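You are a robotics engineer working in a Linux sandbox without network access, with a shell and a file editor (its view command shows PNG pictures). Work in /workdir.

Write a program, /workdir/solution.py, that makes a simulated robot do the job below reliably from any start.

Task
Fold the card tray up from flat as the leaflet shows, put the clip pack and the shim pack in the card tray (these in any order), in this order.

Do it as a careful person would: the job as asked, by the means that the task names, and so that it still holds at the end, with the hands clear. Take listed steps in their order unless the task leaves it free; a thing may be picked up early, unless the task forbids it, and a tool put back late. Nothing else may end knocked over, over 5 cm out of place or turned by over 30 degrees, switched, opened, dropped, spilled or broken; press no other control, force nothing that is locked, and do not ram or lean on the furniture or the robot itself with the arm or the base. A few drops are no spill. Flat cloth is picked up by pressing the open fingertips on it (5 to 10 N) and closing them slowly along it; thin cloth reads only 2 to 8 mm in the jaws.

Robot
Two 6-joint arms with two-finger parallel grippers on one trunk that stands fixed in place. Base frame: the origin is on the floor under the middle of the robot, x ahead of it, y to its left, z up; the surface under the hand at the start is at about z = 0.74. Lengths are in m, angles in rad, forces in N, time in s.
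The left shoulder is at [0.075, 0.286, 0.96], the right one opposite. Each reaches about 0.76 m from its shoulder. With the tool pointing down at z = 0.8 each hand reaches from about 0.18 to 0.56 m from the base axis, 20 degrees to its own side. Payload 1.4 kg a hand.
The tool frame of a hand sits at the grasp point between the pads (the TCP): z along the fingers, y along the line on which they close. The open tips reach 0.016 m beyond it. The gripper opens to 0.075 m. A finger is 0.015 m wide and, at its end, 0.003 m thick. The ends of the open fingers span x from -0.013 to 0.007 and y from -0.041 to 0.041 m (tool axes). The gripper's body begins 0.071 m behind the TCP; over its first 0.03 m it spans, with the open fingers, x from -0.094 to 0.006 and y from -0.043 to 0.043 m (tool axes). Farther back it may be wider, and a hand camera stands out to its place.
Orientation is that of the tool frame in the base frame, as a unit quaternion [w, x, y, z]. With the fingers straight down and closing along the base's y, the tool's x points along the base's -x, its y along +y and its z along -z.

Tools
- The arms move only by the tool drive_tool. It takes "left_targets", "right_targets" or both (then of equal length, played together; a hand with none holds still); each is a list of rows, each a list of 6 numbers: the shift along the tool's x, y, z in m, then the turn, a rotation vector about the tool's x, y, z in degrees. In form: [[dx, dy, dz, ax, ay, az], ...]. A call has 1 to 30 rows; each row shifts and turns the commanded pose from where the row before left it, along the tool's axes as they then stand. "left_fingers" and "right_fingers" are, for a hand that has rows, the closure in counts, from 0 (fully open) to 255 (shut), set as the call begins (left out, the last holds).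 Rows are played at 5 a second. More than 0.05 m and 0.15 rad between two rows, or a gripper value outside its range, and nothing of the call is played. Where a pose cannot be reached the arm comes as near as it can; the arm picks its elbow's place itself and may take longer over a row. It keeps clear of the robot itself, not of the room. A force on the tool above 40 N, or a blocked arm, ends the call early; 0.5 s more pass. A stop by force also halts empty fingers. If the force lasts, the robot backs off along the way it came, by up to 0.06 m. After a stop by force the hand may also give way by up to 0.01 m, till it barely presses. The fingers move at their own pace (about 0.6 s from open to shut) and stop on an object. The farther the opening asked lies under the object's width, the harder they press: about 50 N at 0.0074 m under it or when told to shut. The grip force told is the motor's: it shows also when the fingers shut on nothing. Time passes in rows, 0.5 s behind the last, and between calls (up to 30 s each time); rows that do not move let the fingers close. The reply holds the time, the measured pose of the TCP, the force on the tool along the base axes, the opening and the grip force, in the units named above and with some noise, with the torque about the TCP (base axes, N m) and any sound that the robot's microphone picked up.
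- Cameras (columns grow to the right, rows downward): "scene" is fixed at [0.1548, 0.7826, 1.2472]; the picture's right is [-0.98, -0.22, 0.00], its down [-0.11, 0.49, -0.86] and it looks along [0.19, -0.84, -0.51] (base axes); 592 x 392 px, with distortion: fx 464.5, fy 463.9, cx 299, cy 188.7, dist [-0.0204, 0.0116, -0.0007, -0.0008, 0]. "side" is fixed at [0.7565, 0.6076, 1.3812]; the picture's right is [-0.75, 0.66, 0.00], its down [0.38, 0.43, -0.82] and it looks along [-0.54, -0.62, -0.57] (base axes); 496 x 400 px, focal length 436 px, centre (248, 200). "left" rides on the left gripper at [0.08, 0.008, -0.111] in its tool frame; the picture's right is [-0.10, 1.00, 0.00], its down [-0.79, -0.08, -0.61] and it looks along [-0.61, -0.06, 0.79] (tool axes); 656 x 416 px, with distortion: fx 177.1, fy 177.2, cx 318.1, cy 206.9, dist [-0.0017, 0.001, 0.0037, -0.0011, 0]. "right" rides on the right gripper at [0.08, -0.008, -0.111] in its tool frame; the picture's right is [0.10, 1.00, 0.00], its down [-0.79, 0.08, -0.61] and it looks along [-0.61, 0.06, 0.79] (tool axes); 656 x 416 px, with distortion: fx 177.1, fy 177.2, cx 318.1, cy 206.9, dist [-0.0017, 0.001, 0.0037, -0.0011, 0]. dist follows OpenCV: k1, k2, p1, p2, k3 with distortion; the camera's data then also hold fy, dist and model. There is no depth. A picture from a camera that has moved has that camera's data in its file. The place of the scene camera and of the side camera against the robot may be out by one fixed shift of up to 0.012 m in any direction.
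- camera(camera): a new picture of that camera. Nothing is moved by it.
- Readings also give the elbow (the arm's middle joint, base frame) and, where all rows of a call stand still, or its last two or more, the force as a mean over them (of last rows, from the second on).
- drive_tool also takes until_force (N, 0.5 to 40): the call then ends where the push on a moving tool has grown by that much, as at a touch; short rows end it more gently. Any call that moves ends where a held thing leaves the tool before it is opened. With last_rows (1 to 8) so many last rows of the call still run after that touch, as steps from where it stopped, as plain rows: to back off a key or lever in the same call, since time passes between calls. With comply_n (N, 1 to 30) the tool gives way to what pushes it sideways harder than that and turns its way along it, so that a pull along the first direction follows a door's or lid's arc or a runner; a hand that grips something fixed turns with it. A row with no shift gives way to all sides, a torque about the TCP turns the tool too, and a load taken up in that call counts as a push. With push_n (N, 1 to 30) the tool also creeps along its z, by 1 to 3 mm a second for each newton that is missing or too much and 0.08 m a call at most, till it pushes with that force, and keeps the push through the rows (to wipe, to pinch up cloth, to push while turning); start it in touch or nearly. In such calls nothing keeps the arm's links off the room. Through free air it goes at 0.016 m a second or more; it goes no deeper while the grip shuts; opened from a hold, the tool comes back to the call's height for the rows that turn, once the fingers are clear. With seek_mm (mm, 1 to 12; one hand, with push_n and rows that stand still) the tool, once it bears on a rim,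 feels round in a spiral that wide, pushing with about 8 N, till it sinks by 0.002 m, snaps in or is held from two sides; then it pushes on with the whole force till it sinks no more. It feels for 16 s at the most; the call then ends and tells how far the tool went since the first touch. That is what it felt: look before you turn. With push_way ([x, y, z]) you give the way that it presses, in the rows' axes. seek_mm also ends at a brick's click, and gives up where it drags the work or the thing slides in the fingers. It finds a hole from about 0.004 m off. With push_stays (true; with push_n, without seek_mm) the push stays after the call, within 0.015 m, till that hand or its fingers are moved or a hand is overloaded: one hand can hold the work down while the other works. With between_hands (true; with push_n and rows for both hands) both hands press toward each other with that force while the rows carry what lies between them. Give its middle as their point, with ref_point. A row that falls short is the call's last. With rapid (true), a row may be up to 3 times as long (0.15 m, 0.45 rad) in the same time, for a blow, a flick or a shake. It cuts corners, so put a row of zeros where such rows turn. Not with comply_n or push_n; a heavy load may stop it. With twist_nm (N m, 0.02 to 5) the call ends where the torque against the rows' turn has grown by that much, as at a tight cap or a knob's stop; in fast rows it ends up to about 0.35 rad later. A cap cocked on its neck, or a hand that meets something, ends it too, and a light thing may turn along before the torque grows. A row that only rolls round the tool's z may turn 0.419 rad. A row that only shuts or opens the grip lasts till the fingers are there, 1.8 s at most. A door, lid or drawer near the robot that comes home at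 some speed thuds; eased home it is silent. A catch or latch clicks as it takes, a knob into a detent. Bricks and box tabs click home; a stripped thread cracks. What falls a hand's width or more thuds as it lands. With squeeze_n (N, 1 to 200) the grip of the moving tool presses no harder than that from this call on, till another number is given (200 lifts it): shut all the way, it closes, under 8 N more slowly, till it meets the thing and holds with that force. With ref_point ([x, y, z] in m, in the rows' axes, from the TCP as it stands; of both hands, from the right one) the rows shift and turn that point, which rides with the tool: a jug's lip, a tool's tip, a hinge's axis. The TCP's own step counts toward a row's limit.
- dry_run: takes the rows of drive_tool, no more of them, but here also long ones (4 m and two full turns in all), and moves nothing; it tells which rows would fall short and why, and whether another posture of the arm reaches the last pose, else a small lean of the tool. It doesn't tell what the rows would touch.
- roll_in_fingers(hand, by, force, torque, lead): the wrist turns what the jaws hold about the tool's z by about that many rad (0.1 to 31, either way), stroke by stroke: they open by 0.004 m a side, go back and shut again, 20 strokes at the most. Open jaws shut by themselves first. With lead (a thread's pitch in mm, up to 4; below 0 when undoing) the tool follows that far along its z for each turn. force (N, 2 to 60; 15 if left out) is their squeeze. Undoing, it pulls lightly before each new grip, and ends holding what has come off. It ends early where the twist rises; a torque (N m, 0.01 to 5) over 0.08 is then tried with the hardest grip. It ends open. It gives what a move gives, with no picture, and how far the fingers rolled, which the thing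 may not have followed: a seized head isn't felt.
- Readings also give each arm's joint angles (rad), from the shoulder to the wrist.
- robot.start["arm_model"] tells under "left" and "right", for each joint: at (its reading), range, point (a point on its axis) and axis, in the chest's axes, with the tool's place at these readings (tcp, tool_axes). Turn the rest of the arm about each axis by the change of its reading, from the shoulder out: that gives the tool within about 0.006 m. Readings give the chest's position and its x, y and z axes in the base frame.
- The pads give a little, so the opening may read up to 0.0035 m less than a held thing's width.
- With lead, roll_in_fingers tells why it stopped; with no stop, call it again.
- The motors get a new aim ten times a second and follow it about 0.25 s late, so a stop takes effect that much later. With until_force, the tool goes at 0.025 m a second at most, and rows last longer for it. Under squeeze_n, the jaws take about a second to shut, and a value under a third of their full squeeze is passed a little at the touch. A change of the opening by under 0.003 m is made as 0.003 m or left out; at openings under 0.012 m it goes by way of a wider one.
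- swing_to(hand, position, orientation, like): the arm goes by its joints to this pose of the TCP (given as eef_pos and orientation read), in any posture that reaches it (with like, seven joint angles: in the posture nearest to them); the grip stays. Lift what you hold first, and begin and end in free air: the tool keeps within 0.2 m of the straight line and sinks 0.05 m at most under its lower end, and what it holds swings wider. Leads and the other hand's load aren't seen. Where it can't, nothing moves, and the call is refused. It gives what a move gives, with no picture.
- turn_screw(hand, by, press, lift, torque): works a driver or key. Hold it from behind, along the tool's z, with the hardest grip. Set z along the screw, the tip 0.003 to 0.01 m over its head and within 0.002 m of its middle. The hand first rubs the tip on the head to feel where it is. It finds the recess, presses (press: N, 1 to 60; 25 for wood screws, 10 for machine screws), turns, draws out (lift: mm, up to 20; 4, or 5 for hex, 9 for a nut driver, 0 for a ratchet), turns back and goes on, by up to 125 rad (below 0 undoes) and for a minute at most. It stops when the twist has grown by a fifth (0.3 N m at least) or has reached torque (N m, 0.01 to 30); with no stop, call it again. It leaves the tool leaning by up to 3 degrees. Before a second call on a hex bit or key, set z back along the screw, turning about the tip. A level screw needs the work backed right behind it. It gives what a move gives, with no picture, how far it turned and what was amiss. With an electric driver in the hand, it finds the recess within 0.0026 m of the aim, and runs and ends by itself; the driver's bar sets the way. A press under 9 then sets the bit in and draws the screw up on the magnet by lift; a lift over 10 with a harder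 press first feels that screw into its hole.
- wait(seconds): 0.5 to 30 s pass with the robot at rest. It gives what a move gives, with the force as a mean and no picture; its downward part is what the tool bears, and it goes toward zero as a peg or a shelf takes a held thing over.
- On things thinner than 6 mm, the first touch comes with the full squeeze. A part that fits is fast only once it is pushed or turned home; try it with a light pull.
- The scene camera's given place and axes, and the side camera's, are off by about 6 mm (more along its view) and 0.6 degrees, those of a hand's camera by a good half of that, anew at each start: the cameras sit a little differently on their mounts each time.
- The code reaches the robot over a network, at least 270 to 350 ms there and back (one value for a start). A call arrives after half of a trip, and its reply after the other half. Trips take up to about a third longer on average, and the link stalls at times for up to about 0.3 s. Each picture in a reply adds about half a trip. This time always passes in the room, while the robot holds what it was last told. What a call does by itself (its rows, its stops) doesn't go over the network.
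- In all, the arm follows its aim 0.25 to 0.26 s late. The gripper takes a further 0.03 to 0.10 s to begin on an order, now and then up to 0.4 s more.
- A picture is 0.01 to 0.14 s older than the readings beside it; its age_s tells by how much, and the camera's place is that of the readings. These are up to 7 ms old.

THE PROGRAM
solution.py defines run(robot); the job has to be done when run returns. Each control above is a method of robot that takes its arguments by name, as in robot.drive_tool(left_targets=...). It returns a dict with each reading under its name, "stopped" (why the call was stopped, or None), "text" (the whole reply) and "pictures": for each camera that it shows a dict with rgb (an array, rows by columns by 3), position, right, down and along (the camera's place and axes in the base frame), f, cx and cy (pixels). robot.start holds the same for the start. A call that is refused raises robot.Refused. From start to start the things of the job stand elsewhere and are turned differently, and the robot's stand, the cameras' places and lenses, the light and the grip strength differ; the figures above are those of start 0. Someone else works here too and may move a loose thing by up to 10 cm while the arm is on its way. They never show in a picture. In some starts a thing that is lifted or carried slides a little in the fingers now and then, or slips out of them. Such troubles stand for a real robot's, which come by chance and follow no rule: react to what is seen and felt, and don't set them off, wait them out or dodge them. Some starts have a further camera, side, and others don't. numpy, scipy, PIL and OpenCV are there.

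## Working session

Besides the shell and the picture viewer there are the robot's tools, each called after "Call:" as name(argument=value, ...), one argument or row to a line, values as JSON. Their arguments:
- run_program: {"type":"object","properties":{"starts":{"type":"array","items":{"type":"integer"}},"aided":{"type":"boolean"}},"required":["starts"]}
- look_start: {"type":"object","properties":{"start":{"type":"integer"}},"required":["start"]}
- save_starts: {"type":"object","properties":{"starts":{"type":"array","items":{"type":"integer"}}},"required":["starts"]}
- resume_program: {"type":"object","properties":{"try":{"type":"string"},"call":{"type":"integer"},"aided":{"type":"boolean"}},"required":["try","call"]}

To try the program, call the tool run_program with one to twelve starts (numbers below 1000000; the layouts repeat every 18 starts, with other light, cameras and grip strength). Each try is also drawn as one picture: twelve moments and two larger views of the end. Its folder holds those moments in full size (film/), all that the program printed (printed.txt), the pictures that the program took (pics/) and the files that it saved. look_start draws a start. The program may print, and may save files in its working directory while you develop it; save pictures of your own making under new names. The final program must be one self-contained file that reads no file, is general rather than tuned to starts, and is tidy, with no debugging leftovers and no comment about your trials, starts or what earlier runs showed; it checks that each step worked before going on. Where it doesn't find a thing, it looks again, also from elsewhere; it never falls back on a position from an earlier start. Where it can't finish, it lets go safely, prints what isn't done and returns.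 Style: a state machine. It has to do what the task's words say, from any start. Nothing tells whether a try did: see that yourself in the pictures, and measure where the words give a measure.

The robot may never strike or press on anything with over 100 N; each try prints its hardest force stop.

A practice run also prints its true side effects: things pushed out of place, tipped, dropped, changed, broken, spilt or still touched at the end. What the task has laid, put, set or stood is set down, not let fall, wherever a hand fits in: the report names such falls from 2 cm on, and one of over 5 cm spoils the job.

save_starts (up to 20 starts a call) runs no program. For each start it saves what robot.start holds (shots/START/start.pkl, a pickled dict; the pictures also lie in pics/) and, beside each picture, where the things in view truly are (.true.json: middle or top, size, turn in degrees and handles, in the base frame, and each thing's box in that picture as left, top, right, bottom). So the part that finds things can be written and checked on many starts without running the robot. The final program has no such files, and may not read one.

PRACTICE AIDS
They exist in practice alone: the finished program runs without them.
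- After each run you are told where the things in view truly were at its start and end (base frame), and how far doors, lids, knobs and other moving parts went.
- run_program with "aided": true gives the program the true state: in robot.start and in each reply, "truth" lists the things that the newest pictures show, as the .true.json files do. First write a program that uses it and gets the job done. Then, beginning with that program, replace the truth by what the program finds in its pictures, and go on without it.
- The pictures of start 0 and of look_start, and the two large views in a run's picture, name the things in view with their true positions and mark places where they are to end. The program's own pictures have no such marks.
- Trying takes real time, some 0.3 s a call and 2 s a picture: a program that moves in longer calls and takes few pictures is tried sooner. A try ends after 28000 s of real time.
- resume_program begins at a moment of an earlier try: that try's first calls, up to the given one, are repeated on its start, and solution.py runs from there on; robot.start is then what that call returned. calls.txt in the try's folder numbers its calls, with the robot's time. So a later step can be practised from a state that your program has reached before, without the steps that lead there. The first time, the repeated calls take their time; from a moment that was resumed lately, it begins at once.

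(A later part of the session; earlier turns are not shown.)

```bash
cd /workdir && cat src/ops.py
```

```text
V=0
def track(g):
    t=g.things().get('card tray')
    if not t: return
    e=g.things().get('card tray left outer wall'),g.things().get('card tray right outer wall');yaw=np.radians(t['yaw'])
    if all(e):
        d=np.subtract(e[0]['pivot'],e[1]['pivot']);yaw+=(np.arctan2(d[1],d[0])-yaw+np.pi/2)%np.pi-np.pi/2
    p=np.r_[t['centre'][:2],yaw]
    if hasattr(g,'tp'): g.x[:3]+=p-g.tp
    g.tp=p
def hold(g,h,x,y,yaw=0,lean=15,P=17,ry=-10):
    s=SG[h];T=lambda z:tool((x,y,z),-s*yaw,-s*lean,ry)
    g.move({h:[T(85),T(8)]},f={h:255},squeeze_n=200)
    g.move({h:T(-1)},F={h:(0,0,-4)},step=.003);g.move({h:T(-1)},F={h:(0,0,-P)},still=1)
def unhold(g,h,z=85):
    T=inv(g.tray())@g.goal[h];g.move({h:pose(p=[0,0,.004])@T},F={h:(0,0,0)},step=.001);g.move({h:pose(p=[0,0,z/1000])@T},step=.02)
class Crease:
    def __init__(s,h,out,p,yaw,lean):
        s.h=h;s.C=pose(Rz(out),np.array(p)/1000);s.yaw=yaw;s.lean=lean
    def fin(s,w): return np.array((.004,np.sign(s.yaw)*w/2000,.016))
    def T(s,x,z,a,w): return s.C@tool((x,0,z),s.yaw,np.interp(a,[0,42],s.lean),-a,s.fin(w))
    def go(s,g,x,z,a,w,P=None,wp=None,**kw):
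        F={} if P is None else {s.h:(0,0,-P)};g.move({s.h:s.T(x,z,a,w)},F=F,at=s.fin(w if wp is None else wp),**kw)
    def tip(s,g,w): return 1000*app(inv(s.C)@g.here(s.h),s.fin(w))[[0,2]]
def longwall(h,side,Y=70,lean=None):
    s=SG[h];return Crease(h,90-90*side,(66.5*side,s*Y,0),-90*s*side,-s*side*np.array(lean or((10,0) if side>0 else(10,30))))
def pinch(g,c,top=42,d=7,P=24,S=18,z0=40,wait=6,L=62):
    h=c.h;W=lambda:1000*g.r[h+'_grip_width']+2
    g.move({h:[c.T(-d,z0,8,75),c.T(-d,20,-3,75),c.T(-d,8,-3,75)]},f={h:0})
    c.go(g,-d,-1,-3,75,4,0,step=.003);c.go(g,-d,-1,-3,75,P,30,still=1)
    c.go(g,-d,-1,-3,75,f={h:255},squeeze_n=S,still=1);V and g.say('pinch',h)
    x=min(0,L-W());a=0
    for b in np.linspace(0,top,4)[1:]:
        if W()<L-8: break
        a=b;c.go(g,x,-1,a,W(),np.interp(a,[15,42],[P,17]),turn=.04,f={h:255},squeeze_n=S+a/100);V and g.say('lift%d'%a,h)
    ok=W()>L-12
    if wait and ok: g.took(g.robot.wait(seconds=wait),'wait')
    c.go(g,x,1,a,W(),0,f={h:0},still=2);c.go(g,x-6,30,max(8,a*.6),75,step=.015);track(g);g.say('off',h)
    return ok
def straddle(g,c,rest,over=35,P=6):
    h=c.h;L=61.5;H=L*np.sin(np.radians(rest));W=lambda:1000*g.r[h+'_grip_width'];w0=L*np.cos(np.radians(rest))
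    x=w0/2-37.5;g.move({h:[c.T(x,H+15,-2,75),c.T(x,8,-2,75)]},f={h:0});c.go(g,x,-1,-2,75,P,0,step=.003)
    for w in np.linspace(w0,0,5)[:-1]:
        t=max(np.radians(rest),np.arctan2(H,max(w,H*.7)));z=L*np.sin(t)-H
        c.go(g,L*np.cos(t)-w/2 if w>H*.7 else z/np.tan(t)+w/2,z-1,0,0,P,f={h:255*(1-w/75)},squeeze_n=50,step=.005,still=1);g.say('w%d'%w,h)
    c.go(g,5,z,0,0,P,f={h:255},squeeze_n=50,step=.006,still=2);g.say('shut',h)
    x,z=c.tip(g,W());t=np.radians(np.arange(20,91.));t=t[np.argmin(abs((L*np.sin(t)-z)/np.tan(t)-max(W()-2.4,0)))];x0=z/np.tan(t);print('theta',np.degrees(t))
    R=lambda a:c.go(g,x0*np.cos(a)-z*np.sin(a),x0*np.sin(a)+z*np.cos(a),np.degrees(a),W(),P+3 if a>0 else 1,turn=.06,step=.006,still=2,f={h:255},squeeze_n=50+a)
    R(0.001);R(np.radians(over));g.say('over',h);R(0);g.say('back',h)
    c.go(g,18,z,0,0,0,f={h:60},step=.007,still=2);c.go(g,25,75,5,0,step=.02);track(g);g.say('up',h)
def angle(g,side):
    t=[t for n,t in g.things().items() if n in('card tray front wall','card tray back wall') and side*app(inv(g.tray()),t['centre'])[0]>0]
    return t[0]['now']
def ear(g,h,side,lean=40,z=24):
    t=14 if side<0 else 5;s=SG[h];P=lambda v,u,t=0,z=z:tool((side*v,s*u,z),-s*90,-s*lean,side*t)
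    g.move({h:P(112,149,t,85)},f={h:255},squeeze_n=200,step=.03,still=1,free=True)
    g.move({h:P(112,149,t)},step=.02,still=1,free=True)
    g.move({h:[P(55,150,t),P(36,148,t),P(24,139,t),P(22,122,t/2)]},step=.012);g.say('ear',h)
    g.move({h:[P(24,92),P(34,72,-10),P(49,66,-15)]},step=.012,still=2);g.say('ear',h)
    g.move({h:[P(28,85,-5),P(23,112),P(23,130,0,50),P(24,140,0,85)]},step=.013,still=1,free=True)
def endc(h,X=-10,lean=0):
    s=SG[h];return Crease(h,90*s,(X,s*178,0),-90*s,(-s*lean,-s*lean))
def plough(g,c):
    h=c.h;T=lambda u,z,l,w=0:c.T(u-178,z,-l,w)
    g.move({h:T(255,45,48)},f={h:255},squeeze_n=200,still=1,free=True)
    g.move({h:[T(252,8,48)]});g.move({h:T(252,0,48)},F={h:(0,0,-2)},step=.004)
    g.move({h:T(224,0,48)},step=.008)
    for p in[(202,24),(178,58),(146,84),(110,98)]:
        g.move({h:T(*p,48)},F={h:(0,0,0)},step=.012);g.say('pl',h)
def roll(g,c,pts):
    h=c.h;T=lambda u,z,l,w=0:c.T(u-178,z,-l,w)
    for u,z,l,w,Fu,Fz in pts:
        g.move({h:T(u,z,l,w)},f={h:255*(1-w/75)},F={h:(0,SG[h]*Fu,Fz)},at=c.fin(w),step=.008,turn=.06,still=1);g.say('roll',h)
def flatten(g,h,side,Y=55,lean=22,r=47,top=150,M=.62):
    s=SG[h];P=lambda v,z:tool((side*v,s*Y,z),-s*90,-s*lean)
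    A=lambda a:P(66.5+r*np.cos(np.radians(a))+4*np.sin(np.radians(a)),r*np.sin(np.radians(a))-1.5*np.cos(np.radians(a))-1.5)
    N=lambda a:M/r*1000*np.clip((a-64)/60,0,1)*np.array([-side*np.sin(np.radians(a)),0,np.cos(np.radians(a))])*[.6,1,1]
    g.move({h:P(118,85)},f={h:255},squeeze_n=200,step=.03,still=1,free=True)
    g.move({h:[P(118,40),P(100,42)]},step=.015)
    for a in(90,115,top): g.move({h:A(a)},F={h:N(a)},step=.006,still=1)
    g.say('fl',h)
    g.took(g.robot.wait(seconds=3),'wait')
    g.move({h:[A(115)]},F={h:N(90)},step=.01);g.move({h:[A(90),P(90,50),P(95,85)]},F={h:(0,0,0)},step=.012)
def nudge(g,h,side,Y=62,lean=25,v=54):
    s=SG[h];P=lambda v,z:tool((side*v,s*Y,z),-s*90,-s*lean)
    g.move({h:P(108,85)},f={h:255},squeeze_n=200,step=.03,still=1,free=True)
    g.move({h:[P(108,42),P(v,42)]},step=.012,still=2);g.say('nudge',h)
    g.move({h:[P(92,45),P(95,85)]},step=.015)
def pinch2(g,c,top=26,P=24,S=14):
    h=c.h;W=lambda:1000*g.r[h+'_grip_width']+2
    g.move({h:c.T(-3,70,0,75)},f={h:0},still=1,free=True);g.move({h:c.T(-3,10,-3,75)})
    c.go(g,-3,-1,-3,75,3,0,step=.003);c.go(g,-26,-1,-3,75,3,0,step=.005,still=1);g.say('edge',h)
    c.go(g,-18,-1,-3,75,P,30,still=1)
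    c.go(g,-18,-1,-3,75,f={h:255},squeeze_n=S,still=1);g.say('pinch',h)
    x=59.5-W()
    for a in np.linspace(0,top,4)[1:]:
        c.go(g,x,-1,a,W(),np.interp(a,[15,42],[P,17]),turn=.04,f={h:255},squeeze_n=S+a/100);g.say('lift%d'%a,h)
    g.took(g.robot.wait(seconds=4),'wait')
    c.go(g,x+3,1,a,W(),0,f={h:0},still=2);c.go(g,x+6,30,max(8,a*.6),75,step=.015);track(g);g.say('off',h)
def flatten2(g,h,side,Y=62,lean=22,r=47,top=165,M=.62):
    s=SG[h];P=lambda v,z:tool((side*v,s*Y,z),-s*90,-s*lean)
    A=lambda a:P(66.5+r*np.cos(np.radians(a))+4*np.sin(np.radians(a)),r*np.sin(np.radians(a))-1.5*np.cos(np.radians(a))-1.5)
    N=lambda a:M/r*1000*np.clip((a-64)/60,0,1)*np.array([-side*np.sin(np.radians(a)),0,np.cos(np.radians(a))])*[.6,1,1]
    g.move({h:P(118,85)},f={h:255},squeeze_n=200,step=.03,still=1,free=True)
    g.move({h:[P(118,40),P(100,42)]},step=.015)
    for a in(90,120,top): g.move({h:A(a)},F={h:N(a)},step=.006,still=1)
    F=N(top);zt=r*np.sin(np.radians(top))
    for k in range(4):
        g.say('fl',h);z=1000*app(g.here(h),[0,0,.016])[2]
        if z<zt+1.5 or F[2]<-22: break
        F[2]=max(-23,F[2]-(z-zt)/2);g.move({h:A(top)},F={h:F},still=2)
    g.took(g.robot.wait(seconds=2),'wait');g.say('flw',h)
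    g.move({h:[A(125)]},F={h:N(90)},step=.01);g.move({h:[A(95),P(80,50),P(90,85)]},F={h:(0,0,0)},step=.012);g.say('up',h)
def pullears(g,h,u=123,lean=-10,P=14):
    s=SG[h];T=lambda z,u=u:tool((0,s*u,z),-s*90,-s*lean)
    g.move({h:T(95)},f={h:0},squeeze_n=200,still=1,free=True);g.cam(h)
    g.move({h:T(75)},still=1,free=True);g.say('above',h)
    g.move({h:T(62)},F={h:(0,0,-7)},step=.004,still=1);g.say('on',h)
    for w,z in((60,57),(46,53),(34,49)):
        g.move({h:T(z)},f={h:255*(1-w/75)},F={h:(0,0,-P)},step=.003,still=2);g.say('w%d'%w,h)
def pullears(g,h,u=119,lean=-12,P=15):
    s=SG[h];T=lambda z,u=u:tool((0,s*u,z),-s*90,-s*lean)
    g.move({h:T(95)},f={h:0},squeeze_n=200,still=1,free=True)
    for ws in((60,46),(66,58)):
        g.move({h:T(75)},f={h:0},still=1,free=True)
        g.move({h:T(60)},F={h:(0,0,-7)},step=.004,still=1);g.say('on',h)
        for w in ws:
            g.move({h:T(44+w/6)},f={h:255*(1-w/75)},F={h:(0,0,-P)},step=.003,still=2);g.say('w%d'%w,h)
        if w<50: g.move({h:T(72)},F={h:(0,0,0)},step=.005);g.say('off',h)
def gripwall(g,h,side,Y=55,lean=15,P=12,tilt=4,z=24):
    s=SG[h];T=lambda v,z,t=0:tool((side*v,s*Y,z),-s*90,-s*lean,side*t)
    g.move({h:T(72,90)},f={h:100},squeeze_n=200,still=1,free=True)
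    g.move({h:T(70,z)},still=1,free=True)
    g.move({h:T(67.2-tilt*.3,z,-tilt)},f={h:255},squeeze_n=60,still=2);g.say('grip',h)
    if P: g.move({h:T(67.2-tilt*.3,z,-tilt)},F={h:(0,0,-P)},still=2);g.say('grip',h)
```

```bash
cd /workdir && for f in e9 e13 e14 e20 e21 e22 hull; do echo "--- $f"; cat src/$f.py; done; echo; cat sim.py; cat mont.py; cat summ.py; ls runs; ls runs/057_start6; ls shots | head -50; ls shots/6 shots/6/pics
```

```text
--- e9
def job(g):
    side=1;h='left'
    g.move({h:inv(g.tray())@g.goal[h]},F={h:(0,0,0)},f={h:0},still=2);g.move({h:pose(p=[0,0,.03])@inv(g.tray())@g.goal[h]});track(g)
    for k in range(3):
        if pinch(g,longwall('left',side),z0=40): break
    g.mark('p%d'%side)
    for k in range(2):
        r=angle(g,side) if g.truth else 20+40*k
        if r<58: straddle(g,longwall('left',side,65,(17,17)),r)
    g.mark('w%d'%side);g.cam('side');g.cam('left')
--- e13
def job(g):
    h='left';o='right'
    g.move({'left':tool((0,160,90),-90,-25)},f={'left':0},still=2);track(g);g.look('left')
    for side,x in((-1,14),(1,-25)):
        hold(g,o,x,-52,ry=-10 if side<0 else -17);flatten(g,h,side,62)
        if side<0: unhold(g,o,10)
    g.mark('flat')
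    for h,o in(('left','right'),('right','left')):
        if h=='right': hold(g,o,0,SG[o]*30,P=17)
        for side in(1,-1): ear(g,h,side)
        unhold(g,o);track(g)
        g.move({o:tool((0,SG[o]*160,90),-SG[o]*90,-SG[o]*25)},f={o:0},still=2);g.look(o)
    g.mark('ears')
    h='left';o='right';c=endc(h)
    hold(g,o,-15,-60,P=17)
    pinch(g,c,top=30,L=59.5,z0=70,wait=4);g.mark('pinched')
    plough(g,c);g.mark('ploughed')
    roll(g,c,[(98,102,50,30,0,0),(76,98,48,62,-2,-2),(58,76,35,66,-1,-5)]);g.cam(o);g.mark('r1')
    roll(g,c,[(57,52,22,60,1,-6),(68,32,10,46,2,-5)]);g.cam(o);g.mark('r2')
    roll(g,c,[(86,22,3,26,0,-3),(102,22,0,0,0,-2)]);g.cam('side');g.cam(o);g.mark('r3')
--- e14
def job(g):
    h='left';o='right';c=endc(h)
    hold(g,o,-15,-60)
    for side in(1,-1): nudge(g,h,side)
    g.mark('nudged')
    pinch2(g,c);g.mark('pinched')
    plough(g,c);g.mark('ploughed')
    roll(g,c,[(98,102,50,30,0,0),(77,99,48,62,-2,-2),(60,78,35,68,-1,-4)]);g.mark('r1')
    roll(g,c,[(58,54,22,63,1,-6),(68,32,10,49,2,-5)]);g.mark('r2')
    roll(g,c,[(86,18,3,28,0,-3),(102,14,0,0,0,-2)]);g.took(g.robot.wait(seconds=5),'wait');g.say('wait',h);g.mark('r3')
--- e20
def job(g):
    h='left';o='right';c=endc(h)
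    roll(g,c,[(64,78,35,56,-3,-3)])
    unhold(g,o,90);g.say('free',h)
    gripwall(g,o,-1,62,25,0);g.move({o:inv(g.tray())@g.goal[o]},f={o:130},still=2);unhold(g,o,70);g.say('rel',o)
    gripwall(g,o,1,62,25,10,-1);g.mark('gripped')
    roll(g,c,[(66,64,30,50,-3,-6),(66,48,20,46,-3,-6),(74,34,10,36,-3,-5)]);g.mark('r2')
    roll(g,c,[(87,22,3,23,-3,-3),(99,18,0,11,-2,-2)]);g.took(g.robot.wait(seconds=5),'wait');g.say('wait',h);g.mark('r3')
    roll(g,c,[(101,18,0,6,-1,-2)]);g.took(g.robot.wait(seconds=3),'wait');g.say('wait',h);g.mark('r4')
--- e21
def job(g):
    h='left';o='right';c=endc(h)
    g.sync(h);g.say('sync',h)
    roll(g,c,[(88,29,-3,21,-1,0),(92,31,6,17,-1,0),(96,32,12,12,-1,0),(99,32,8,9,-1,0)]);g.took(g.robot.wait(seconds=3),'wait');g.say('wait',h);g.mark('r5');g.cam(h);g.cam(o)
    roll(g,c,[(99,32,0,11,-1,0),(99,24,0,11,-1,-4)]);g.mark('r6')
--- e22
def job(g):
    h='left';o='right';c=endc(h)
    T=lambda u,z,l,w=0:c.T(u-178,z,-l,w)
    for S,Fz in((12,-8),(6,-12),(6,-16)):
        g.move({h:T(99,20,0,9)},f={h:255},squeeze_n=S,F={h:(0,0,Fz)},at=c.fin(0),still=6);g.say('S%d'%S,h)
    g.mark('r7')
    g.move({h:T(98,16,0,13)},f={h:210},squeeze_n=200,F={h:(0,0,-5)},at=c.fin(0),still=4);g.say('open',h)
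    g.move({h:T(92,16,0,25)},f={h:170},F={h:(0,0,0)},at=c.fin(0),still=4);g.say('open',h)
--- hull
def hull(w,n=5):
    t=np.linspace(0,1,n);P=[]
    def box(a,b):
        for s in t:
            (x0,x1,y0,y1,z)=np.array(a)+(np.array(b)-a)*s
            P.extend((x,y,z) for x in np.linspace(x0,x1,5) for y in np.linspace(y0,y1,3))
    for s in(1,-1):
        box((3,7,s*w/2,s*(w/2+3),16),(-90,7,s*w/2,s*(w/2+20),-55));box((-98,7,s*w/2,s*(w/2+30),-58),(-98,7,s*w/2,s*(w/2+30),-72))
    box((-94,6,-43,43,-71),(-94,6,-43,43,-101));box((-75,30,-45,45,-101),(-50,30,-35,35,-170));box((55,98,-22,22,-98),(55,105,-22,22,-150))
    return np.array(P)/1000

import sys,pickle,numpy as np
from scipy.spatial import cKDTree
exec(open('solution.py').read());exec(open('src/hull.py').read())
S=pickle.load(open('shots/6/start.pkl','rb'));S['truth']=[]
class Fake:
    start=S;Refused=Exception
    def wait(s,**k): return g.r
g=Bot(Fake(),STATE);g.r=dict(S,text='',stopped=None);W={h:75 for h in HANDS};rec={h:[] for h in HANDS};last={h:(g.goal[h],g.qd[h]) for h in HANDS}
so=Bot.solve
def solve(s,h,T,q):
    try: q=so(s,h,T,q)
    except Abort as e: print('   ',s.n+1,e);sys.exit()
    rec[h].append((T,q));return q
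def arm(h,T,q):
    _,A,P=g.kin[h].chain(q);return np.array([P[2]+(P[3]-P[2])*t for t in np.linspace(0,1,8)]+[(P[3]+P[4])/2,P[4],P[5]])
def play(s,paths,fingers={},**kw):
    for h,f in fingers.items(): W[h]=75*(1-f/255) if kw.get("squeeze_n",200)>25 else 62
    m=dict(jl=9,jc=9,body=9,table=9,hh=9)
    for h,p in paths.items():
        q=last[h][1]
        for T in p:
            q,e=g.kin[h].ik(T,q);r=g.kin[h].rng;m['jc']=min(m['jc'],np.minimum(q-r[:,0],r[:,1]-q).min());P=app(T,hull(W[h]));m['body']=min(m['body'],np.maximum(P[:,0]-.155,P[:,2]-.91).min())
        s.cmd[h]=p[-1]
    for k in range(max(len(r) for r in rec.values())):
        C={}
        for h in HANDS:
            if k<len(rec[h]):
                last[h]=T,q=rec[h][k];r=g.kin[h].rng;m['jl']=min(m['jl'],np.minimum(q-r[:,0],r[:,1]-q).min());H=hull(W[h]);m['table']=min(m['table'],app(T,H[H[:,2]<-.01])[:,2].min()-.743)
            T,q=last[h];C[h]=(app(T,hull(W[h])),arm(h,T,q))
        d=lambda a,b:cKDTree(a).query(b)[0].min();(a,b),(c,e)=C.values()
        m['hh']=min(m['hh'],d(a,c),d(a,e)-.04,d(b,c)-.04,d(b,e)-.08)
    for h in HANDS:
        rec[h].clear();T=g.kin[h].fk(last[h][1]);s.r[h+'_eef_pos']=T[:3,3];s.r[h+'_orientation']=quat(T);s.r[h+'_joint angles']=np.insert(last[h][1],2,0);s.r[h+'_grip_width']=W[h]/1000
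    s.n+=1;bad=m['jl']<.08 or m['jc']<.02 or m['body']<.01 or m['table']<.008 or m["hh"]<.025
    if bad or '-v' in sys.argv: print(s.n,'BAD' if bad else '',list(paths),' '.join('%s %.3f'%x for x in m.items()))
    return s.r
Bot.solve=solve;Bot.play=play;Bot.look=Bot.cam=Bot.mark=Bot.save=lambda *a,**k:None;Bot.say=lambda s,t,*a:print('  ',t,s.n) if '-v' in sys.argv else None;Bot.took=lambda *a:None
job(g);print('done',g.n)
import sys,glob,pickle,cv2,numpy as np
# mont.py run n1,n2.. [scale] [crop x0,y0,x1,y1]
r=glob.glob('runs/%s_*'%sys.argv[1])[0];d=pickle.load(open(r+'/log.pkl','rb'))
C=[e for e in d['log'] if e['kind']=='cam']
if sys.argv[2].startswith('-'): C=C[int(sys.argv[2]):]
elif ':' in sys.argv[2]: a,b=map(int,sys.argv[2].split(':'));C=[e for e in C if a<=e['n']<=b]
elif sys.argv[2]!='all': C=[e for e in C if str(e['n']) in sys.argv[2].split(',')]
sc=float(sys.argv[3]) if len(sys.argv)>3 else 1
ims=[]
for e in C:
    im=np.zeros((416,656,3),np.uint8);a=e['c']['rgb'][:416,:656,::-1];im[:a.shape[0],:a.shape[1]]=a
    if len(sys.argv)>4: x0,y0,x1,y1=map(int,sys.argv[4].split(','));im=im[y0:y1,x0:x1]
    im=cv2.resize(im,None,fx=sc,fy=sc,interpolation=cv2.INTER_CUBIC if sc>1 else cv2.INTER_AREA);cv2.putText(im,'%d %s'%(e['n'],e['name']),(3,15),0,.55,(0,255,255),1);ims.append(im)
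k=max(1,min(len(ims),1990//ims[0].shape[1]))
if len(ims)==4 and k==3:k=2
while len(ims)%k: ims.append(ims[0]*0)
cv2.imwrite('v/a.png',np.vstack([np.hstack(ims[i:i+k]) for i in range(0,len(ims),k)]))
import pickle,json,numpy as np,cv2,sys
for s in range(18):
    d=pickle.load(open(f'shots/{s}/start.pkl','rb'))
    T={}
    for c in d['pictures']:
        for t in json.load(open(f'shots/{s}/pics/000_{c}.true.json'))['things']: T[t['name']]=t
    print(s,list(d['pictures']),d['left_eef_pos'],d['right_eef_pos'],d['chest position'],d['pictures']['scene']['position'],d['pictures']['scene']['rgb'].shape,d['pictures']['left']['rgb'].shape,d['pictures']['left']['f'])
    for n in T:
        if n in('card tray','clip pack','shim pack','card tray inside') or not n.startswith('card tray'):
            t=T[n];print('    ',n,t.get('centre',t.get('top')),t.get('size'),t.get('yaw'))
    c=np.array(T['card tray']['centre']);y=np.radians(T['card tray']['yaw']);R=np.array([[np.cos(y),np.sin(y),0],[-np.sin(y),np.cos(y),0],[0,0,1]])
    print('     ',{n[10:]:tuple(np.round(R@(np.array(T[n]['pivot'])-c)*1000).astype(int)[:2].tolist()) for n in T if 'pivot' in T[n] and ('right' in n or 'front wall' in n)})
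002_start0
003_start6
004_start6
005_start6
006_start6
007_start6
008_start6
009_start6
010_start0
011_start0
012_start16
013_start6
014_start6
015_start6
016_start6
017_start6
018_start6
019_start6
020_start6
021_start11
021_start6
022_start6
023_start6
024_start6
025_start6
026_start6
027_start6
028_start6
029_start6
030_start6
031_start6
032_start6
033_start6
034_start6
035_start6
036_start6
037_start6
038_start6
039_start6
040_start6
041_start6
042_start6
043_start6
044_start6
045_start6
046_start6
047_start6
048_start6
049_start6
050_start6
051_start6
052_start6
053_start6
054_start6
055_start6
056_start6
057_start6
calls.txt
film
film.png
log.pkl
printed.txt
solution.py
states.pkl
0
1
10
11
12
13
14
15
16
17
18
19
2
20
21
22
23
24
25
26
27
28
29
3
30
31
32
33
34
35
4
5
6
7
8
9
shots/6:
pics
start.pkl

shots/6/pics:
000_left.json
000_left.png
000_left.true.json
000_right.json
000_right.png
000_right.true.json
000_scene.json
000_scene.png
000_scene.true.json
000_side.json
000_side.png
000_side.true.json
```

```bash
cd /workdir && cat runs/055_start6/printed.txt | cut -c1-260; cat runs/057_start6/printed.txt | cut -c1-260; cat runs/045_start6/printed.txt | cut -c1-260;  cat runs/042_start6/printed.txt | cut -c1-260; cat runs/034_start6/printed.txt | cut -c1-260
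```

```text
roll 174 l p(-5.1 84.9 61.6) e(0.8 -2.0 -0.4) r(-0.2 0.2 0.3) F(-0.6 1.1 -0.1) w56.3/1 | LI=29 LO=87 LT=47 LbE=89 LfE=89 RbE=67 RfE=77 b=76 f=80 (381, -47, 741, -82, 0)
free 176 l p(-5.2 84.5 62.1) e(0.9 -2.4 0.2) r(-0.2 0.2 0.3) F(-0.4 1.7 -0.1) w56.3/1 | LI=28 LO=88 LT=47 LbE=90 LfE=89 RbE=67 RfE=77 b=76 f=80 (381, -47, 741, -82, 0)
grip 179 r p(-62.0 -62.6 25.6) e(3.6 -0.8 1.5) r(1.0 -1.5 0.0) F(-4.6 -1.1 2.0) w2.1/59 | LI=26 LO=90 LT=46 LbE=93 LfE=90 RbE=67 RfE=77 b=76 f=92 (380, -47, 743, -82, 1)
rel 182 r p(-65.4 -62.6 93.4) e(0.5 -0.7 -0.6) r(0.5 -0.6 -0.0) F(-0.8 0.2 -2.8) w37.1/0 | LI=25 LO=90 LT=45 LbE=93 LfE=90 RbE=67 RfE=77 b=76 f=87 (381, -47, 741, -82, 0)
grip 185 r p(69.0 -60.1 26.6) e(1.2 1.9 2.6) r(0.1 -1.0 0.0) F(-6.0 -1.7 1.3) w1.9/59 | LI=25 LO=90 LT=44 LbE=90 LfE=90 RbE=67 RfE=77 b=90 f=87 (382, -48, 742, -82, 0)
grip 186 r p(67.5 -59.7 26.0) e(-0.1 2.2 2.0) r(0.3 -0.5 0.2) F(-4.7 -1.9 10.9) w1.9/59 | LI=24 LO=90 LT=44 LbE=90 LfE=90 RbE=67 RfE=77 b=89 f=87 (382, -48, 742, -82, 0)
MARK gripped 186
roll 187 l p(-4.9 83.7 50.8) e(1.0 -3.8 -0.7) r(-0.6 -0.5 0.2) F(-2.9 1.6 3.0) w50.4/0 | LI=28 LO=90 LT=60 LbE=90 LfE=90 RbE=67 RfE=77 b=89 f=86 (382, -48, 741, -82, 0)
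roll 188 l p(-4.0 84.0 37.4) e(1.9 -3.5 -2.8) r(-0.6 -0.3 0.3) F(-2.4 3.1 2.8) w46.6/1 | LI=28 LO=90 LT=85 LbE=90 LfE=90 RbE=67 RfE=77 b=89 f=86 (382, -48, 741, -82, 0)
roll 189 l p(-2.2 85.3 32.0) e(3.6 -6.1 1.0) r(-1.5 -0.8 0.4) F(-3.1 3.5 4.4) w34.9/3 | LI=33 LO=90 LT=99 LbE=90 LfE=90 RbE=67 RfE=77 b=89 f=86 (382, -48, 741, -82, 0)
MARK r2 189
STOP 190 stopped in row 3 (left hand): the held thing left the tool; the commanded pose is now the measured one
roll 190 l p(-4.9 90.9 30.2) e(0.0 0.0 0.0) r(0.0 0.0 0.0) F(1.7 -1.2 0.9) w23.0/3 | LI=54 LO=90 LT=99 LbE=90 LfE=90 RbE=67 RfE=77 b=89 f=86 (382, -49, 741, -82, 0)
roll 191 l p(-1.8 91.2 28.8) e(4.2 -12.1 10.8) r(-4.4 -0.1 0.1) F(-4.7 7.3 5.4) w17.4/45 | LI=69 LO=89 LT=94 LbE=90 LfE=90 RbE=67 RfE=77 b=89 f=86 (384, -52, 741, -82, 0)
wait 192 l p(-1.2 90.7 28.9) e(4.7 -12.6 10.8) r(-4.3 -0.2 0.1) F(-3.6 6.6 5.9) w17.4/45 | LI=69 LO=89 LT=94 LbE=90 LfE=90 RbE=67 RfE=77 b=89 f=86 (384, -52, 741, -82, 0)
MARK r3 192
roll 193 l p(-3.4 93.0 29.0) e(2.6 -10.0 10.9) r(-3.7 0.2 0.1) F(-2.4 5.2 5.3) w17.4/45 | LI=69 LO=89 LT=94 LbE=90 LfE=90 RbE=67 RfE=77 b=89 f=86 (384, -52, 741, -82, 0)
wait 194 l p(-3.4 92.9 29.0) e(2.6 -10.0 10.9) r(-3.6 0.2 -0.0) F(-2.7 5.0 6.2) w17.3/44 | LI=69 LO=89 LT=94 LbE=90 LfE=90 RbE=67 RfE=77 b=89 f=86 (384, -52, 741, -82, 0)
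MARK r4 194
MARK end 194
S12 204 l p(-5.8 99.6 16.8) e(0.1 -3.7 -3.2) r(-0.6 -0.4 -0.6) F(-0.8 -0.3 9.1) w9.0/15 | LI=108 LO=90 LT=72 LfE=90 RO=1 RbE=67 RfE=77 b=90 f=86 (382, -46, 742, -81, 0)
  ! 205 heard: click, click
S6 205 l p(-5.9 100.0 15.3) e(-0.0 -3.4 -4.7) r(-0.6 -0.4 -0.6) F(-0.2 -0.3 12.0) w9.3/8 | LI=100 LO=90 LT=80 LfE=90 RO=1 RbE=67 RfE=77 b=90 f=88 (382, -46, 742, -81, 0)
S6 206 l p(-5.8 100.1 12.3) e(0.1 -3.3 -7.7) r(-0.6 -0.5 -0.6) F(-0.3 -0.5 14.4) w9.4/9 | LI=100 LO=90 LT=80 LfE=90 RO=1 RbE=67 RfE=77 b=90 f=88 (382, -46, 742, -81, 0)
MARK r7 206
open 207 l p(-11.2 104.3 -2.3) e(-5.0 -0.2 -18.3) r(0.1 0.9 -0.7) F(0.9 -1.8 0.2) w13.4/0 | LI=99 LO=90 LT=80 LfE=90 RO=0 RbE=67 RfE=77 b=90 f=88 (381, -45, 742, -81, 0)
open 208 l p(-13.5 107.7 -0.7) e(-7.0 3.0 -16.7) r(0.5 1.9 -0.4) F(-0.0 -1.0 -2.2) w24.5/0 | LI=99 LO=90 LT=80 LfE=90 RO=0 RbE=67 RfE=77 b=90 f=88 (381, -45, 742, -81, 0)
MARK end 208
nudge 146 l p(73.3 66.4 40.1) e(18.4 4.3 -1.9) r(0.0 -3.1 1.4) F(7.6 -1.8 -1.6) w0.0/45 | LbE=72 LfE=77 RbE=67 RfE=77 b=92 f=75 (380, -47, 741, -81, 0)
nudge 149 l p(-70.1 59.3 43.6) e(-15.3 -2.7 1.6) r(-0.0 2.7 -1.2) F(-6.2 3.6 3.0) w0.0/45 | LbE=72 LfE=77 RbE=67 RfE=77 b=84 f=92 (380, -46, 741, -81, 0)
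MARK nudged 150
edge 154 l p(-3.7 197.7 -4.8) e(2.2 7.9 -1.8) r(1.2 0.0 0.9) F(-2.0 6.3 2.5) w74.7/0 | LbE=72 LfE=77 RbE=67 RfE=77 b=84 f=85 (380, -46, 741, -81, 0)
pinch 156 l p(-5.8 200.5 -6.8) e(-0.1 2.7 -3.8) r(1.3 -1.4 -0.2) F(1.9 -1.8 21.1) w71.0/10 | LbE=72 LfE=77 RbE=67 RfE=77 b=84 f=85 (380, -46, 741, -81, 0)
lift8 157 l p(-4.3 200.7 -0.7) e(1.7 0.3 -5.2) r(-0.5 -0.0 0.6) F(-2.8 3.7 22.1) w70.4/14 | LI=6 LT=5 LbE=72 LfE=77 RbE=67 RfE=77 b=84 f=85 (380, -46, 741, -81, 0)
lift17 158 l p(-3.9 198.7 4.4) e(2.1 -0.2 -5.3) r(-0.8 -0.1 0.8) F(-2.0 2.6 23.0) w69.9/11 | LI=11 LT=10 LbE=72 LfE=77 RbE=67 RfE=77 b=84 f=85 (380, -46, 741, -81, 0)
lift26 159 l p(-3.3 199.2 8.5) e(2.6 2.3 -6.3) r(0.3 -0.7 0.6) F(-2.2 3.1 18.8) w62.7/14 | LI=22 LT=8 LbE=74 LfE=77 RbE=67 RfE=77 b=84 f=85 (380, -46, 741, -81, 0)
off 162 l p(-1.6 204.9 40.3) e(2.5 -0.6 0.2) r(0.0 -0.9 0.0) F(2.3 -3.9 -0.6) w74.6/0 | LI=8 LbE=73 LfE=77 RbE=67 RfE=77 b=84 f=85 (380, -46, 741, -81, 0)
MARK pinched 162
pl 167 l p(-1.9 220.2 12.1) e(3.7 17.3 -11.0) r(4.7 -0.8 1.1) F(2.2 5.1 -1.3) w0.0/45 | LI=20 LT=9 LbE=73 LfE=77 RbE=67 RfE=77 b=84 f=85 (381, -47, 741, -82, 0)
pl 168 l p(-1.0 185.9 50.6) e(4.7 7.4 -6.9) r(2.4 -0.2 0.9) F(-0.5 2.4 -3.9) w0.0/45 | LI=21 LO=25 LT=11 LbE=73 LfE=77 RbE=67 RfE=77 b=84 f=85 (381, -47, 741, -82, 0)
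pl 169 l p(-6.8 151.8 80.4) e(-0.9 5.6 -3.3) r(1.4 0.7 1.0) F(-0.1 2.2 -3.0) w0.0/46 | LI=16 LO=55 LT=7 LbE=79 LfE=81 RbE=67 RfE=77 b=77 f=81 (381, -47, 741, -82, 0)
pl 170 l p(-4.1 111.5 96.3) e(1.8 1.5 -1.6) r(0.3 0.1 0.3) F(0.4 3.4 -1.6) w0.0/45 | LI=16 LO=79 LT=7 LbE=86 LfE=87 RbE=67 RfE=77 b=76 f=80 (381, -47, 741, -82, 0)
MARK ploughed 170
roll 171 l p(-5.7 106.6 90.6) e(0.3 -1.0 0.1) r(0.0 0.1 -0.1) F(0.7 0.1 2.7) w30.1/0 | LI=16 LO=86 LT=7 LbE=88 LfE=89 RbE=67 RfE=77 b=76 f=80 (381, -47, 741, -82, 0)
roll 172 l p(-3.3 95.4 79.3) e(2.6 -2.2 3.1) r(-1.2 -0.3 0.0) F(-4.6 3.6 3.3) w62.1/0 | LI=23 LO=90 LT=13 LbE=91 LfE=90 RbE=67 RfE=77 b=76 f=80 (381, -47, 741, -82, 0)
roll 173 l p(-6.5 85.8 59.6) e(-0.5 -1.9 1.0) r(-0.4 0.1 0.1) F(-4.0 2.0 3.4) w68.2/1 | LI=31 LO=88 LT=42 LbE=89 LfE=89 RbE=67 RfE=77 b=76 f=80 (381, -47, 741, -82, 0)
MARK r1 173
roll 174 l p(-9.0 89.7 38.0) e(-2.9 2.2 -4.1) r(1.1 0.1 -0.2) F(-2.3 1.0 4.7) w63.5/1 | LI=69 LO=86 LT=42 LbE=88 LfE=89 RbE=67 RfE=77 b=77 f=80 (381, -47, 741, -82, 0)
roll 175 l p(-7.9 95.1 30.0) e(-1.7 2.9 2.3) r(0.3 0.9 0.3) F(-4.0 1.4 6.2) w49.8/1 | LI=97 LO=89 LT=36 LbE=89 LfE=89 RbE=67 RfE=77 b=78 f=80 (381, -47, 741, -82, 0)
MARK r2 175
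roll 176 l p(-6.0 92.5 29.1) e(0.3 -6.7 11.8) r(-2.8 0.8 0.2) F(-3.3 3.6 7.7) w29.9/16 | LI=109 LO=89 LT=36 LbE=89 LfE=90 RbE=67 RfE=77 b=79 f=80 (381, -47, 741, -82, 0)
roll 177 l p(-5.2 93.1 27.5) e(0.8 -8.3 13.5) r(-2.0 0.0 -0.1) F(-3.0 3.1 7.6) w22.6/53 | LI=116 LO=90 LT=39 LbE=90 LfE=90 RbE=67 RfE=77 b=80 f=80 (381, -47, 741, -82, 0)
wait 178 l p(-5.0 99.7 26.2) e(0.9 -2.2 12.2) r(-0.2 -0.2 -0.3) F(-0.5 1.3 7.8) w8.2/59 | LI=123 LO=90 LT=57 LbE=90 LfE=90 RbE=67 RfE=77 b=83 f=83 (381, -47, 741, -82, 0)
MARK r3 178
MARK end 178
look left 86 cc 0.76 tip moves [-2.7  0.7  0.1] [-0.8 -0.2 -0.5]
fl 94 l p(-25.5 59.1 26.1) e(1.9 -3.0 2.9) r(0.2 -1.3 -0.1) F(-6.8 3.4 14.2) w0.0/42 | LbE=1 LfE=-19 RbE=1 RfE=-19 b=65 f=144 (381, -48, 741, -82, 0)
fl 107 l p(31.2 71.3 23.9) e(3.3 9.1 0.7) r(0.9 0.1 1.0) F(6.5 -0.3 10.1) w0.0/42 | LbE=-15 LfE=-12 RbE=-15 RfE=-12 b=142 f=85 (381, -47, 741, -82, 0)
MARK flat 110
ear 113 l p(26.1 129.2 23.0) e(4.0 7.1 -0.9) r(0.5 0.2 0.8) F(3.9 0.4 -1.9) w0.0/42 | LbE=66 LfE=-12 RbE=-7 RfE=-12 b=90 f=85 (381, -47, 741, -82, 0)
ear 114 l p(48.5 74.0 21.0) e(-0.4 7.8 -2.8) r(0.7 0.9 0.3) F(-0.8 1.7 2.5) w0.0/42 | LbE=139 LfE=-12 RbE=-7 RfE=-12 b=74 f=85 (381, -47, 741, -82, 0)
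ear 118 l p(-22.2 124.4 22.3) e(-0.3 2.3 -1.6) r(0.6 -0.2 0.0) F(-3.1 1.1 1.5) w0.0/42 | LbE=72 LfE=71 RbE=-6 RfE=-12 b=74 f=87 (381, -47, 741, -82, 0)
ear 119 l p(-45.5 65.9 24.8) e(3.3 -0.1 0.8) r(0.2 -0.4 0.6) F(-2.1 3.3 1.5) w0.0/42 | LbE=72 LfE=148 RbE=-6 RfE=-12 b=74 f=73 (381, -47, 741, -82, 0)
look right 124 cc 0.73 tip moves [-0.8  1.8 -3.3] [-0.5  0.1 -0.1]
ear 130 r p(12.0 -126.3 10.4) e(-9.4 -4.3 -13.6) r(-0.0 2.4 0.3) F(3.7 -2.3 -1.5) w0.0/42 | LbE=72 LfE=77 RbE=72 RfE=-12 b=84 f=73 (381, -47, 741, -82, 0)
ear 131 r p(31.7 -66.8 13.6) e(-16.5 -0.8 -10.3) r(0.2 4.1 -0.0) F(0.1 -2.6 2.3) w0.0/43 | LbE=72 LfE=77 RbE=130 RfE=-12 b=72 f=73 (381, -47, 741, -82, 0)
ear 135 r p(-22.5 -126.3 22.7) e(-0.6 -4.2 -1.2) r(-0.7 -0.2 -0.0) F(-4.5 -0.3 1.0) w0.0/42 | LbE=72 LfE=77 RbE=67 RfE=65 b=67 f=86 (381, -47, 741, -82, 0)
ear 136 r p(-43.4 -69.4 24.6) e(5.3 -3.4 0.6) r(-0.1 -1.2 -0.1) F(-3.3 -0.5 1.2) w0.0/42 | LbE=72 LfE=77 RbE=67 RfE=146 b=67 f=75 (381, -47, 741, -82, 0)
look left 141 cc 0.69 tip moves [ 2.4 -2.6  2.4] [-0.1 -0.3 -0.4]
MARK ears 141
off 154 l p(-5.0 203.0 37.5) e(1.1 -2.8 -4.1) r(0.3 -0.9 -0.2) F(3.8 -3.1 -0.6) w75.0/0 | LI=11 LT=-1 LbE=72 LfE=77 RbE=67 RfE=77 b=69 f=75 (381, -45, 741, -82, 0)
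MARK pinched 154
pl 159 l p(-1.6 208.2 18.5) e(4.0 6.0 -5.2) r(1.3 -1.1 0.7) F(3.0 2.8 -2.1) w0.0/44 | LI=26 LO=6 LT=8 LbE=72 LfE=77 RbE=67 RfE=77 b=69 f=75 (381, -45, 741, -82, 0)
pl 160 l p(-5.6 184.9 52.5) e(0.3 6.7 -5.2) r(1.6 -0.0 0.5) F(0.4 3.1 -3.5) w0.0/45 | LI=27 LO=25 LT=10 LbE=72 LfE=77 RbE=67 RfE=77 b=69 f=75 (381, -45, 741, -82, 0)
pl 161 l p(-6.7 151.8 79.5) e(-0.7 5.5 -4.3) r(1.3 0.4 0.6) F(-0.9 2.4 -4.1) w0.0/45 | LI=22 LO=54 LT=7 LbE=73 LfE=77 RbE=67 RfE=77 b=69 f=75 (381, -45, 741, -82, 0)
pl 162 l p(-1.1 111.9 94.8) e(4.6 1.9 -3.2) r(0.1 -0.8 0.5) F(1.5 1.9 -1.4) w0.0/45 | LI=22 LO=78 LT=7 LbE=84 LfE=86 RbE=67 RfE=77 b=69 f=75 (381, -45, 741, -82, 0)
MARK ploughed 162
roll 163 l p(-4.9 107.1 87.5) e(1.1 -0.5 -3.0) r(0.1 -0.3 -0.0) F(0.8 0.7 3.1) w30.1/0 | LI=22 LO=84 LT=7 LbE=87 LfE=88 RbE=67 RfE=77 b=69 f=75 (381, -45, 741, -82, 0)
roll 164 l p(-1.9 91.8 77.6) e(4.0 -4.7 2.3) r(-1.4 -0.8 -0.2) F(-4.0 2.6 3.8) w62.1/0 | LI=30 LO=91 LT=11 LbE=92 LfE=92 RbE=67 RfE=77 b=69 f=75 (381, -45, 741, -82, 0)
roll 165 l p(-5.5 89.1 48.9) e(0.5 3.6 -7.9) r(1.8 0.2 0.5) F(-2.7 1.4 1.9) w66.2/0 | LI=78 LO=85 LT=14 LbE=88 LfE=88 RbE=67 RfE=77 b=69 f=75 (381, -45, 741, -82, 0)
MARK r1 166
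roll 167 l p(-6.3 80.9 45.4) e(-0.1 -3.6 4.5) r(-1.3 0.5 -0.4) F(-2.4 2.0 8.0) w60.5/2 | LI=84 LO=95 LT=9 LbE=106 LfE=107 RbE=67 RfE=77 b=70 f=75 (381, -45, 741, -82, 0)
roll 168 l p(-5.9 80.7 50.5) e(0.5 -8.9 22.2) r(-3.8 1.6 -0.3) F(-2.4 3.1 14.0) w47.5/6 | LI=87 LO=96 LT=7 LbE=108 LfE=116 RbE=67 RfE=77 b=71 f=74 (381, -45, 741, -82, 0)
MARK r2 169
roll 170 l p(-2.6 84.5 56.8) e(3.6 -13.0 35.4) r(-5.2 0.7 -0.3) F(-3.5 5.7 18.9) w30.2/22 | LI=93 LO=96 LT=2 LbE=107 LfE=112 RbE=67 RfE=77 b=72 f=73 (381, -46, 741, -82, 0)
roll 171 l p(-2.7 85.3 57.5) e(3.6 -14.9 35.4) r(-6.4 1.2 -0.4) F(-2.6 7.2 16.3) w29.0/51 | LI=98 LO=95 LT=-2 LbE=106 LfE=110 RbE=67 RfE=77 b=72 f=73 (381, -46, 741, -82, 0)
MARK r3 173
MARK end 173
pinch 66 l p(94.6 64.0 -6.8) e(-2.5 -2.3 -4.4) r(0.8 -0.7 -1.1) F(-1.3 0.0 25.8) w69.1/16 | LbE=1 LfE=-1 RbE=1 b=7 f=64 (395, -40, 742, -87, 0)
lift14 67 l p(94.7 67.6 3.8) e(3.0 1.9 -4.3) r(-1.2 0.3 -0.2) F(1.9 0.3 18.4) w65.0/11 | LbE=1 LfE=-1 RbE=1 b=26 f=64 (395, -40, 741, -87, 0)
lift28 68 l p(94.0 67.8 8.9) e(7.2 2.2 -6.0) r(-1.7 0.2 -0.3) F(6.5 -0.9 15.0) w58.9/18 | LbE=1 LfE=-1 RbE=1 b=39 f=64 (395, -40, 741, -87, 0)
lift42 69 l p(84.0 68.2 13.8) e(4.2 2.6 -5.4) r(-2.1 1.2 0.3) F(4.8 -1.5 13.4) w57.3/17 | LbE=1 LfE=-1 RbE=1 b=52 f=64 (390, -42, 741, -85, 0)
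off 72 l p(100.3 59.7 44.1) e(0.7 -2.8 -2.2) r(0.3 -1.2 -0.3) F(-3.6 3.3 0.5) w74.9/0 | LbE=1 LfE=-1 RbE=1 b=27 f=64 (384, -43, 741, -83, 0)
MARK p1 72
w54 75 l p(94.2 62.6 -0.4) e(0.4 1.6 -0.6) r(-0.4 0.5 0.6) F(6.4 -3.4 5.8) w54.7/1 | LbE=1 LfE=-1 RbE=1 b=28 f=64 (380, -45, 742, -83, 0)
w41 76 l p(89.4 64.9 6.4) e(-7.2 3.6 -0.3) r(0.7 1.1 0.5) F(-5.6 5.4 1.9) w41.0/1 | LbE=1 LfE=-1 RbE=1 b=36 f=64 (377, -43, 741, -83, 0)
STOP 77 stopped in row 3 (left hand): the held thing left the tool; the commanded pose is now the measured one
w27 77 l p(90.1 63.9 17.1) e(0.0 0.0 0.0) r(0.0 0.0 0.0) F(1.2 -1.4 2.1) w26.6/4 | LbE=1 LfE=-1 RbE=1 b=48 f=64 (378, -43, 742, -83, 0)
STOP 78 stopped in row 3 (left hand): the held thing left the tool; the commanded pose is now the measured one
w13 78 l p(78.4 64.2 27.0) e(0.0 0.0 0.0) r(0.0 0.0 0.0) F(0.4 -1.6 0.6) w14.6/6 | LbE=1 LfE=-1 RbE=1 b=63 f=63 (374, -43, 741, -83, 0)
shut 79 l p(69.1 65.2 31.7) e(-2.1 4.1 8.1) r(-0.2 1.1 0.9) F(4.0 -2.4 9.1) w2.1/59 | LbE=1 LfE=-1 RbE=1 b=88 f=63 (381, -42, 741, -82, 0)
theta 90.0
over 81 l p(42.3 65.3 20.3) e(-6.6 4.0 -6.0) r(1.0 1.2 -0.8) F(2.3 -3.0 6.7) w1.9/59 | LbE=1 LfE=-1 RbE=1 b=124 f=63 (379, -41, 742, -83, 0)
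back 82 l p(65.7 58.8 32.0) e(-1.8 -2.4 0.3) r(0.1 -0.4 -0.6) F(-4.7 3.8 1.9) w1.9/59 | LbE=1 LfE=-1 RbE=1 b=91 f=63 (384, -48, 741, -83, 0)
up 84 l p(96.7 68.1 71.5) e(-0.0 5.0 -4.6) r(0.5 0.5 -0.0) F(3.4 -1.9 -1.0) w57.8/0 | LbE=1 LfE=-1 RbE=1 b=65 f=63 (381, -48, 742, -82, 0)
MARK w1 84
MARK end 86
```

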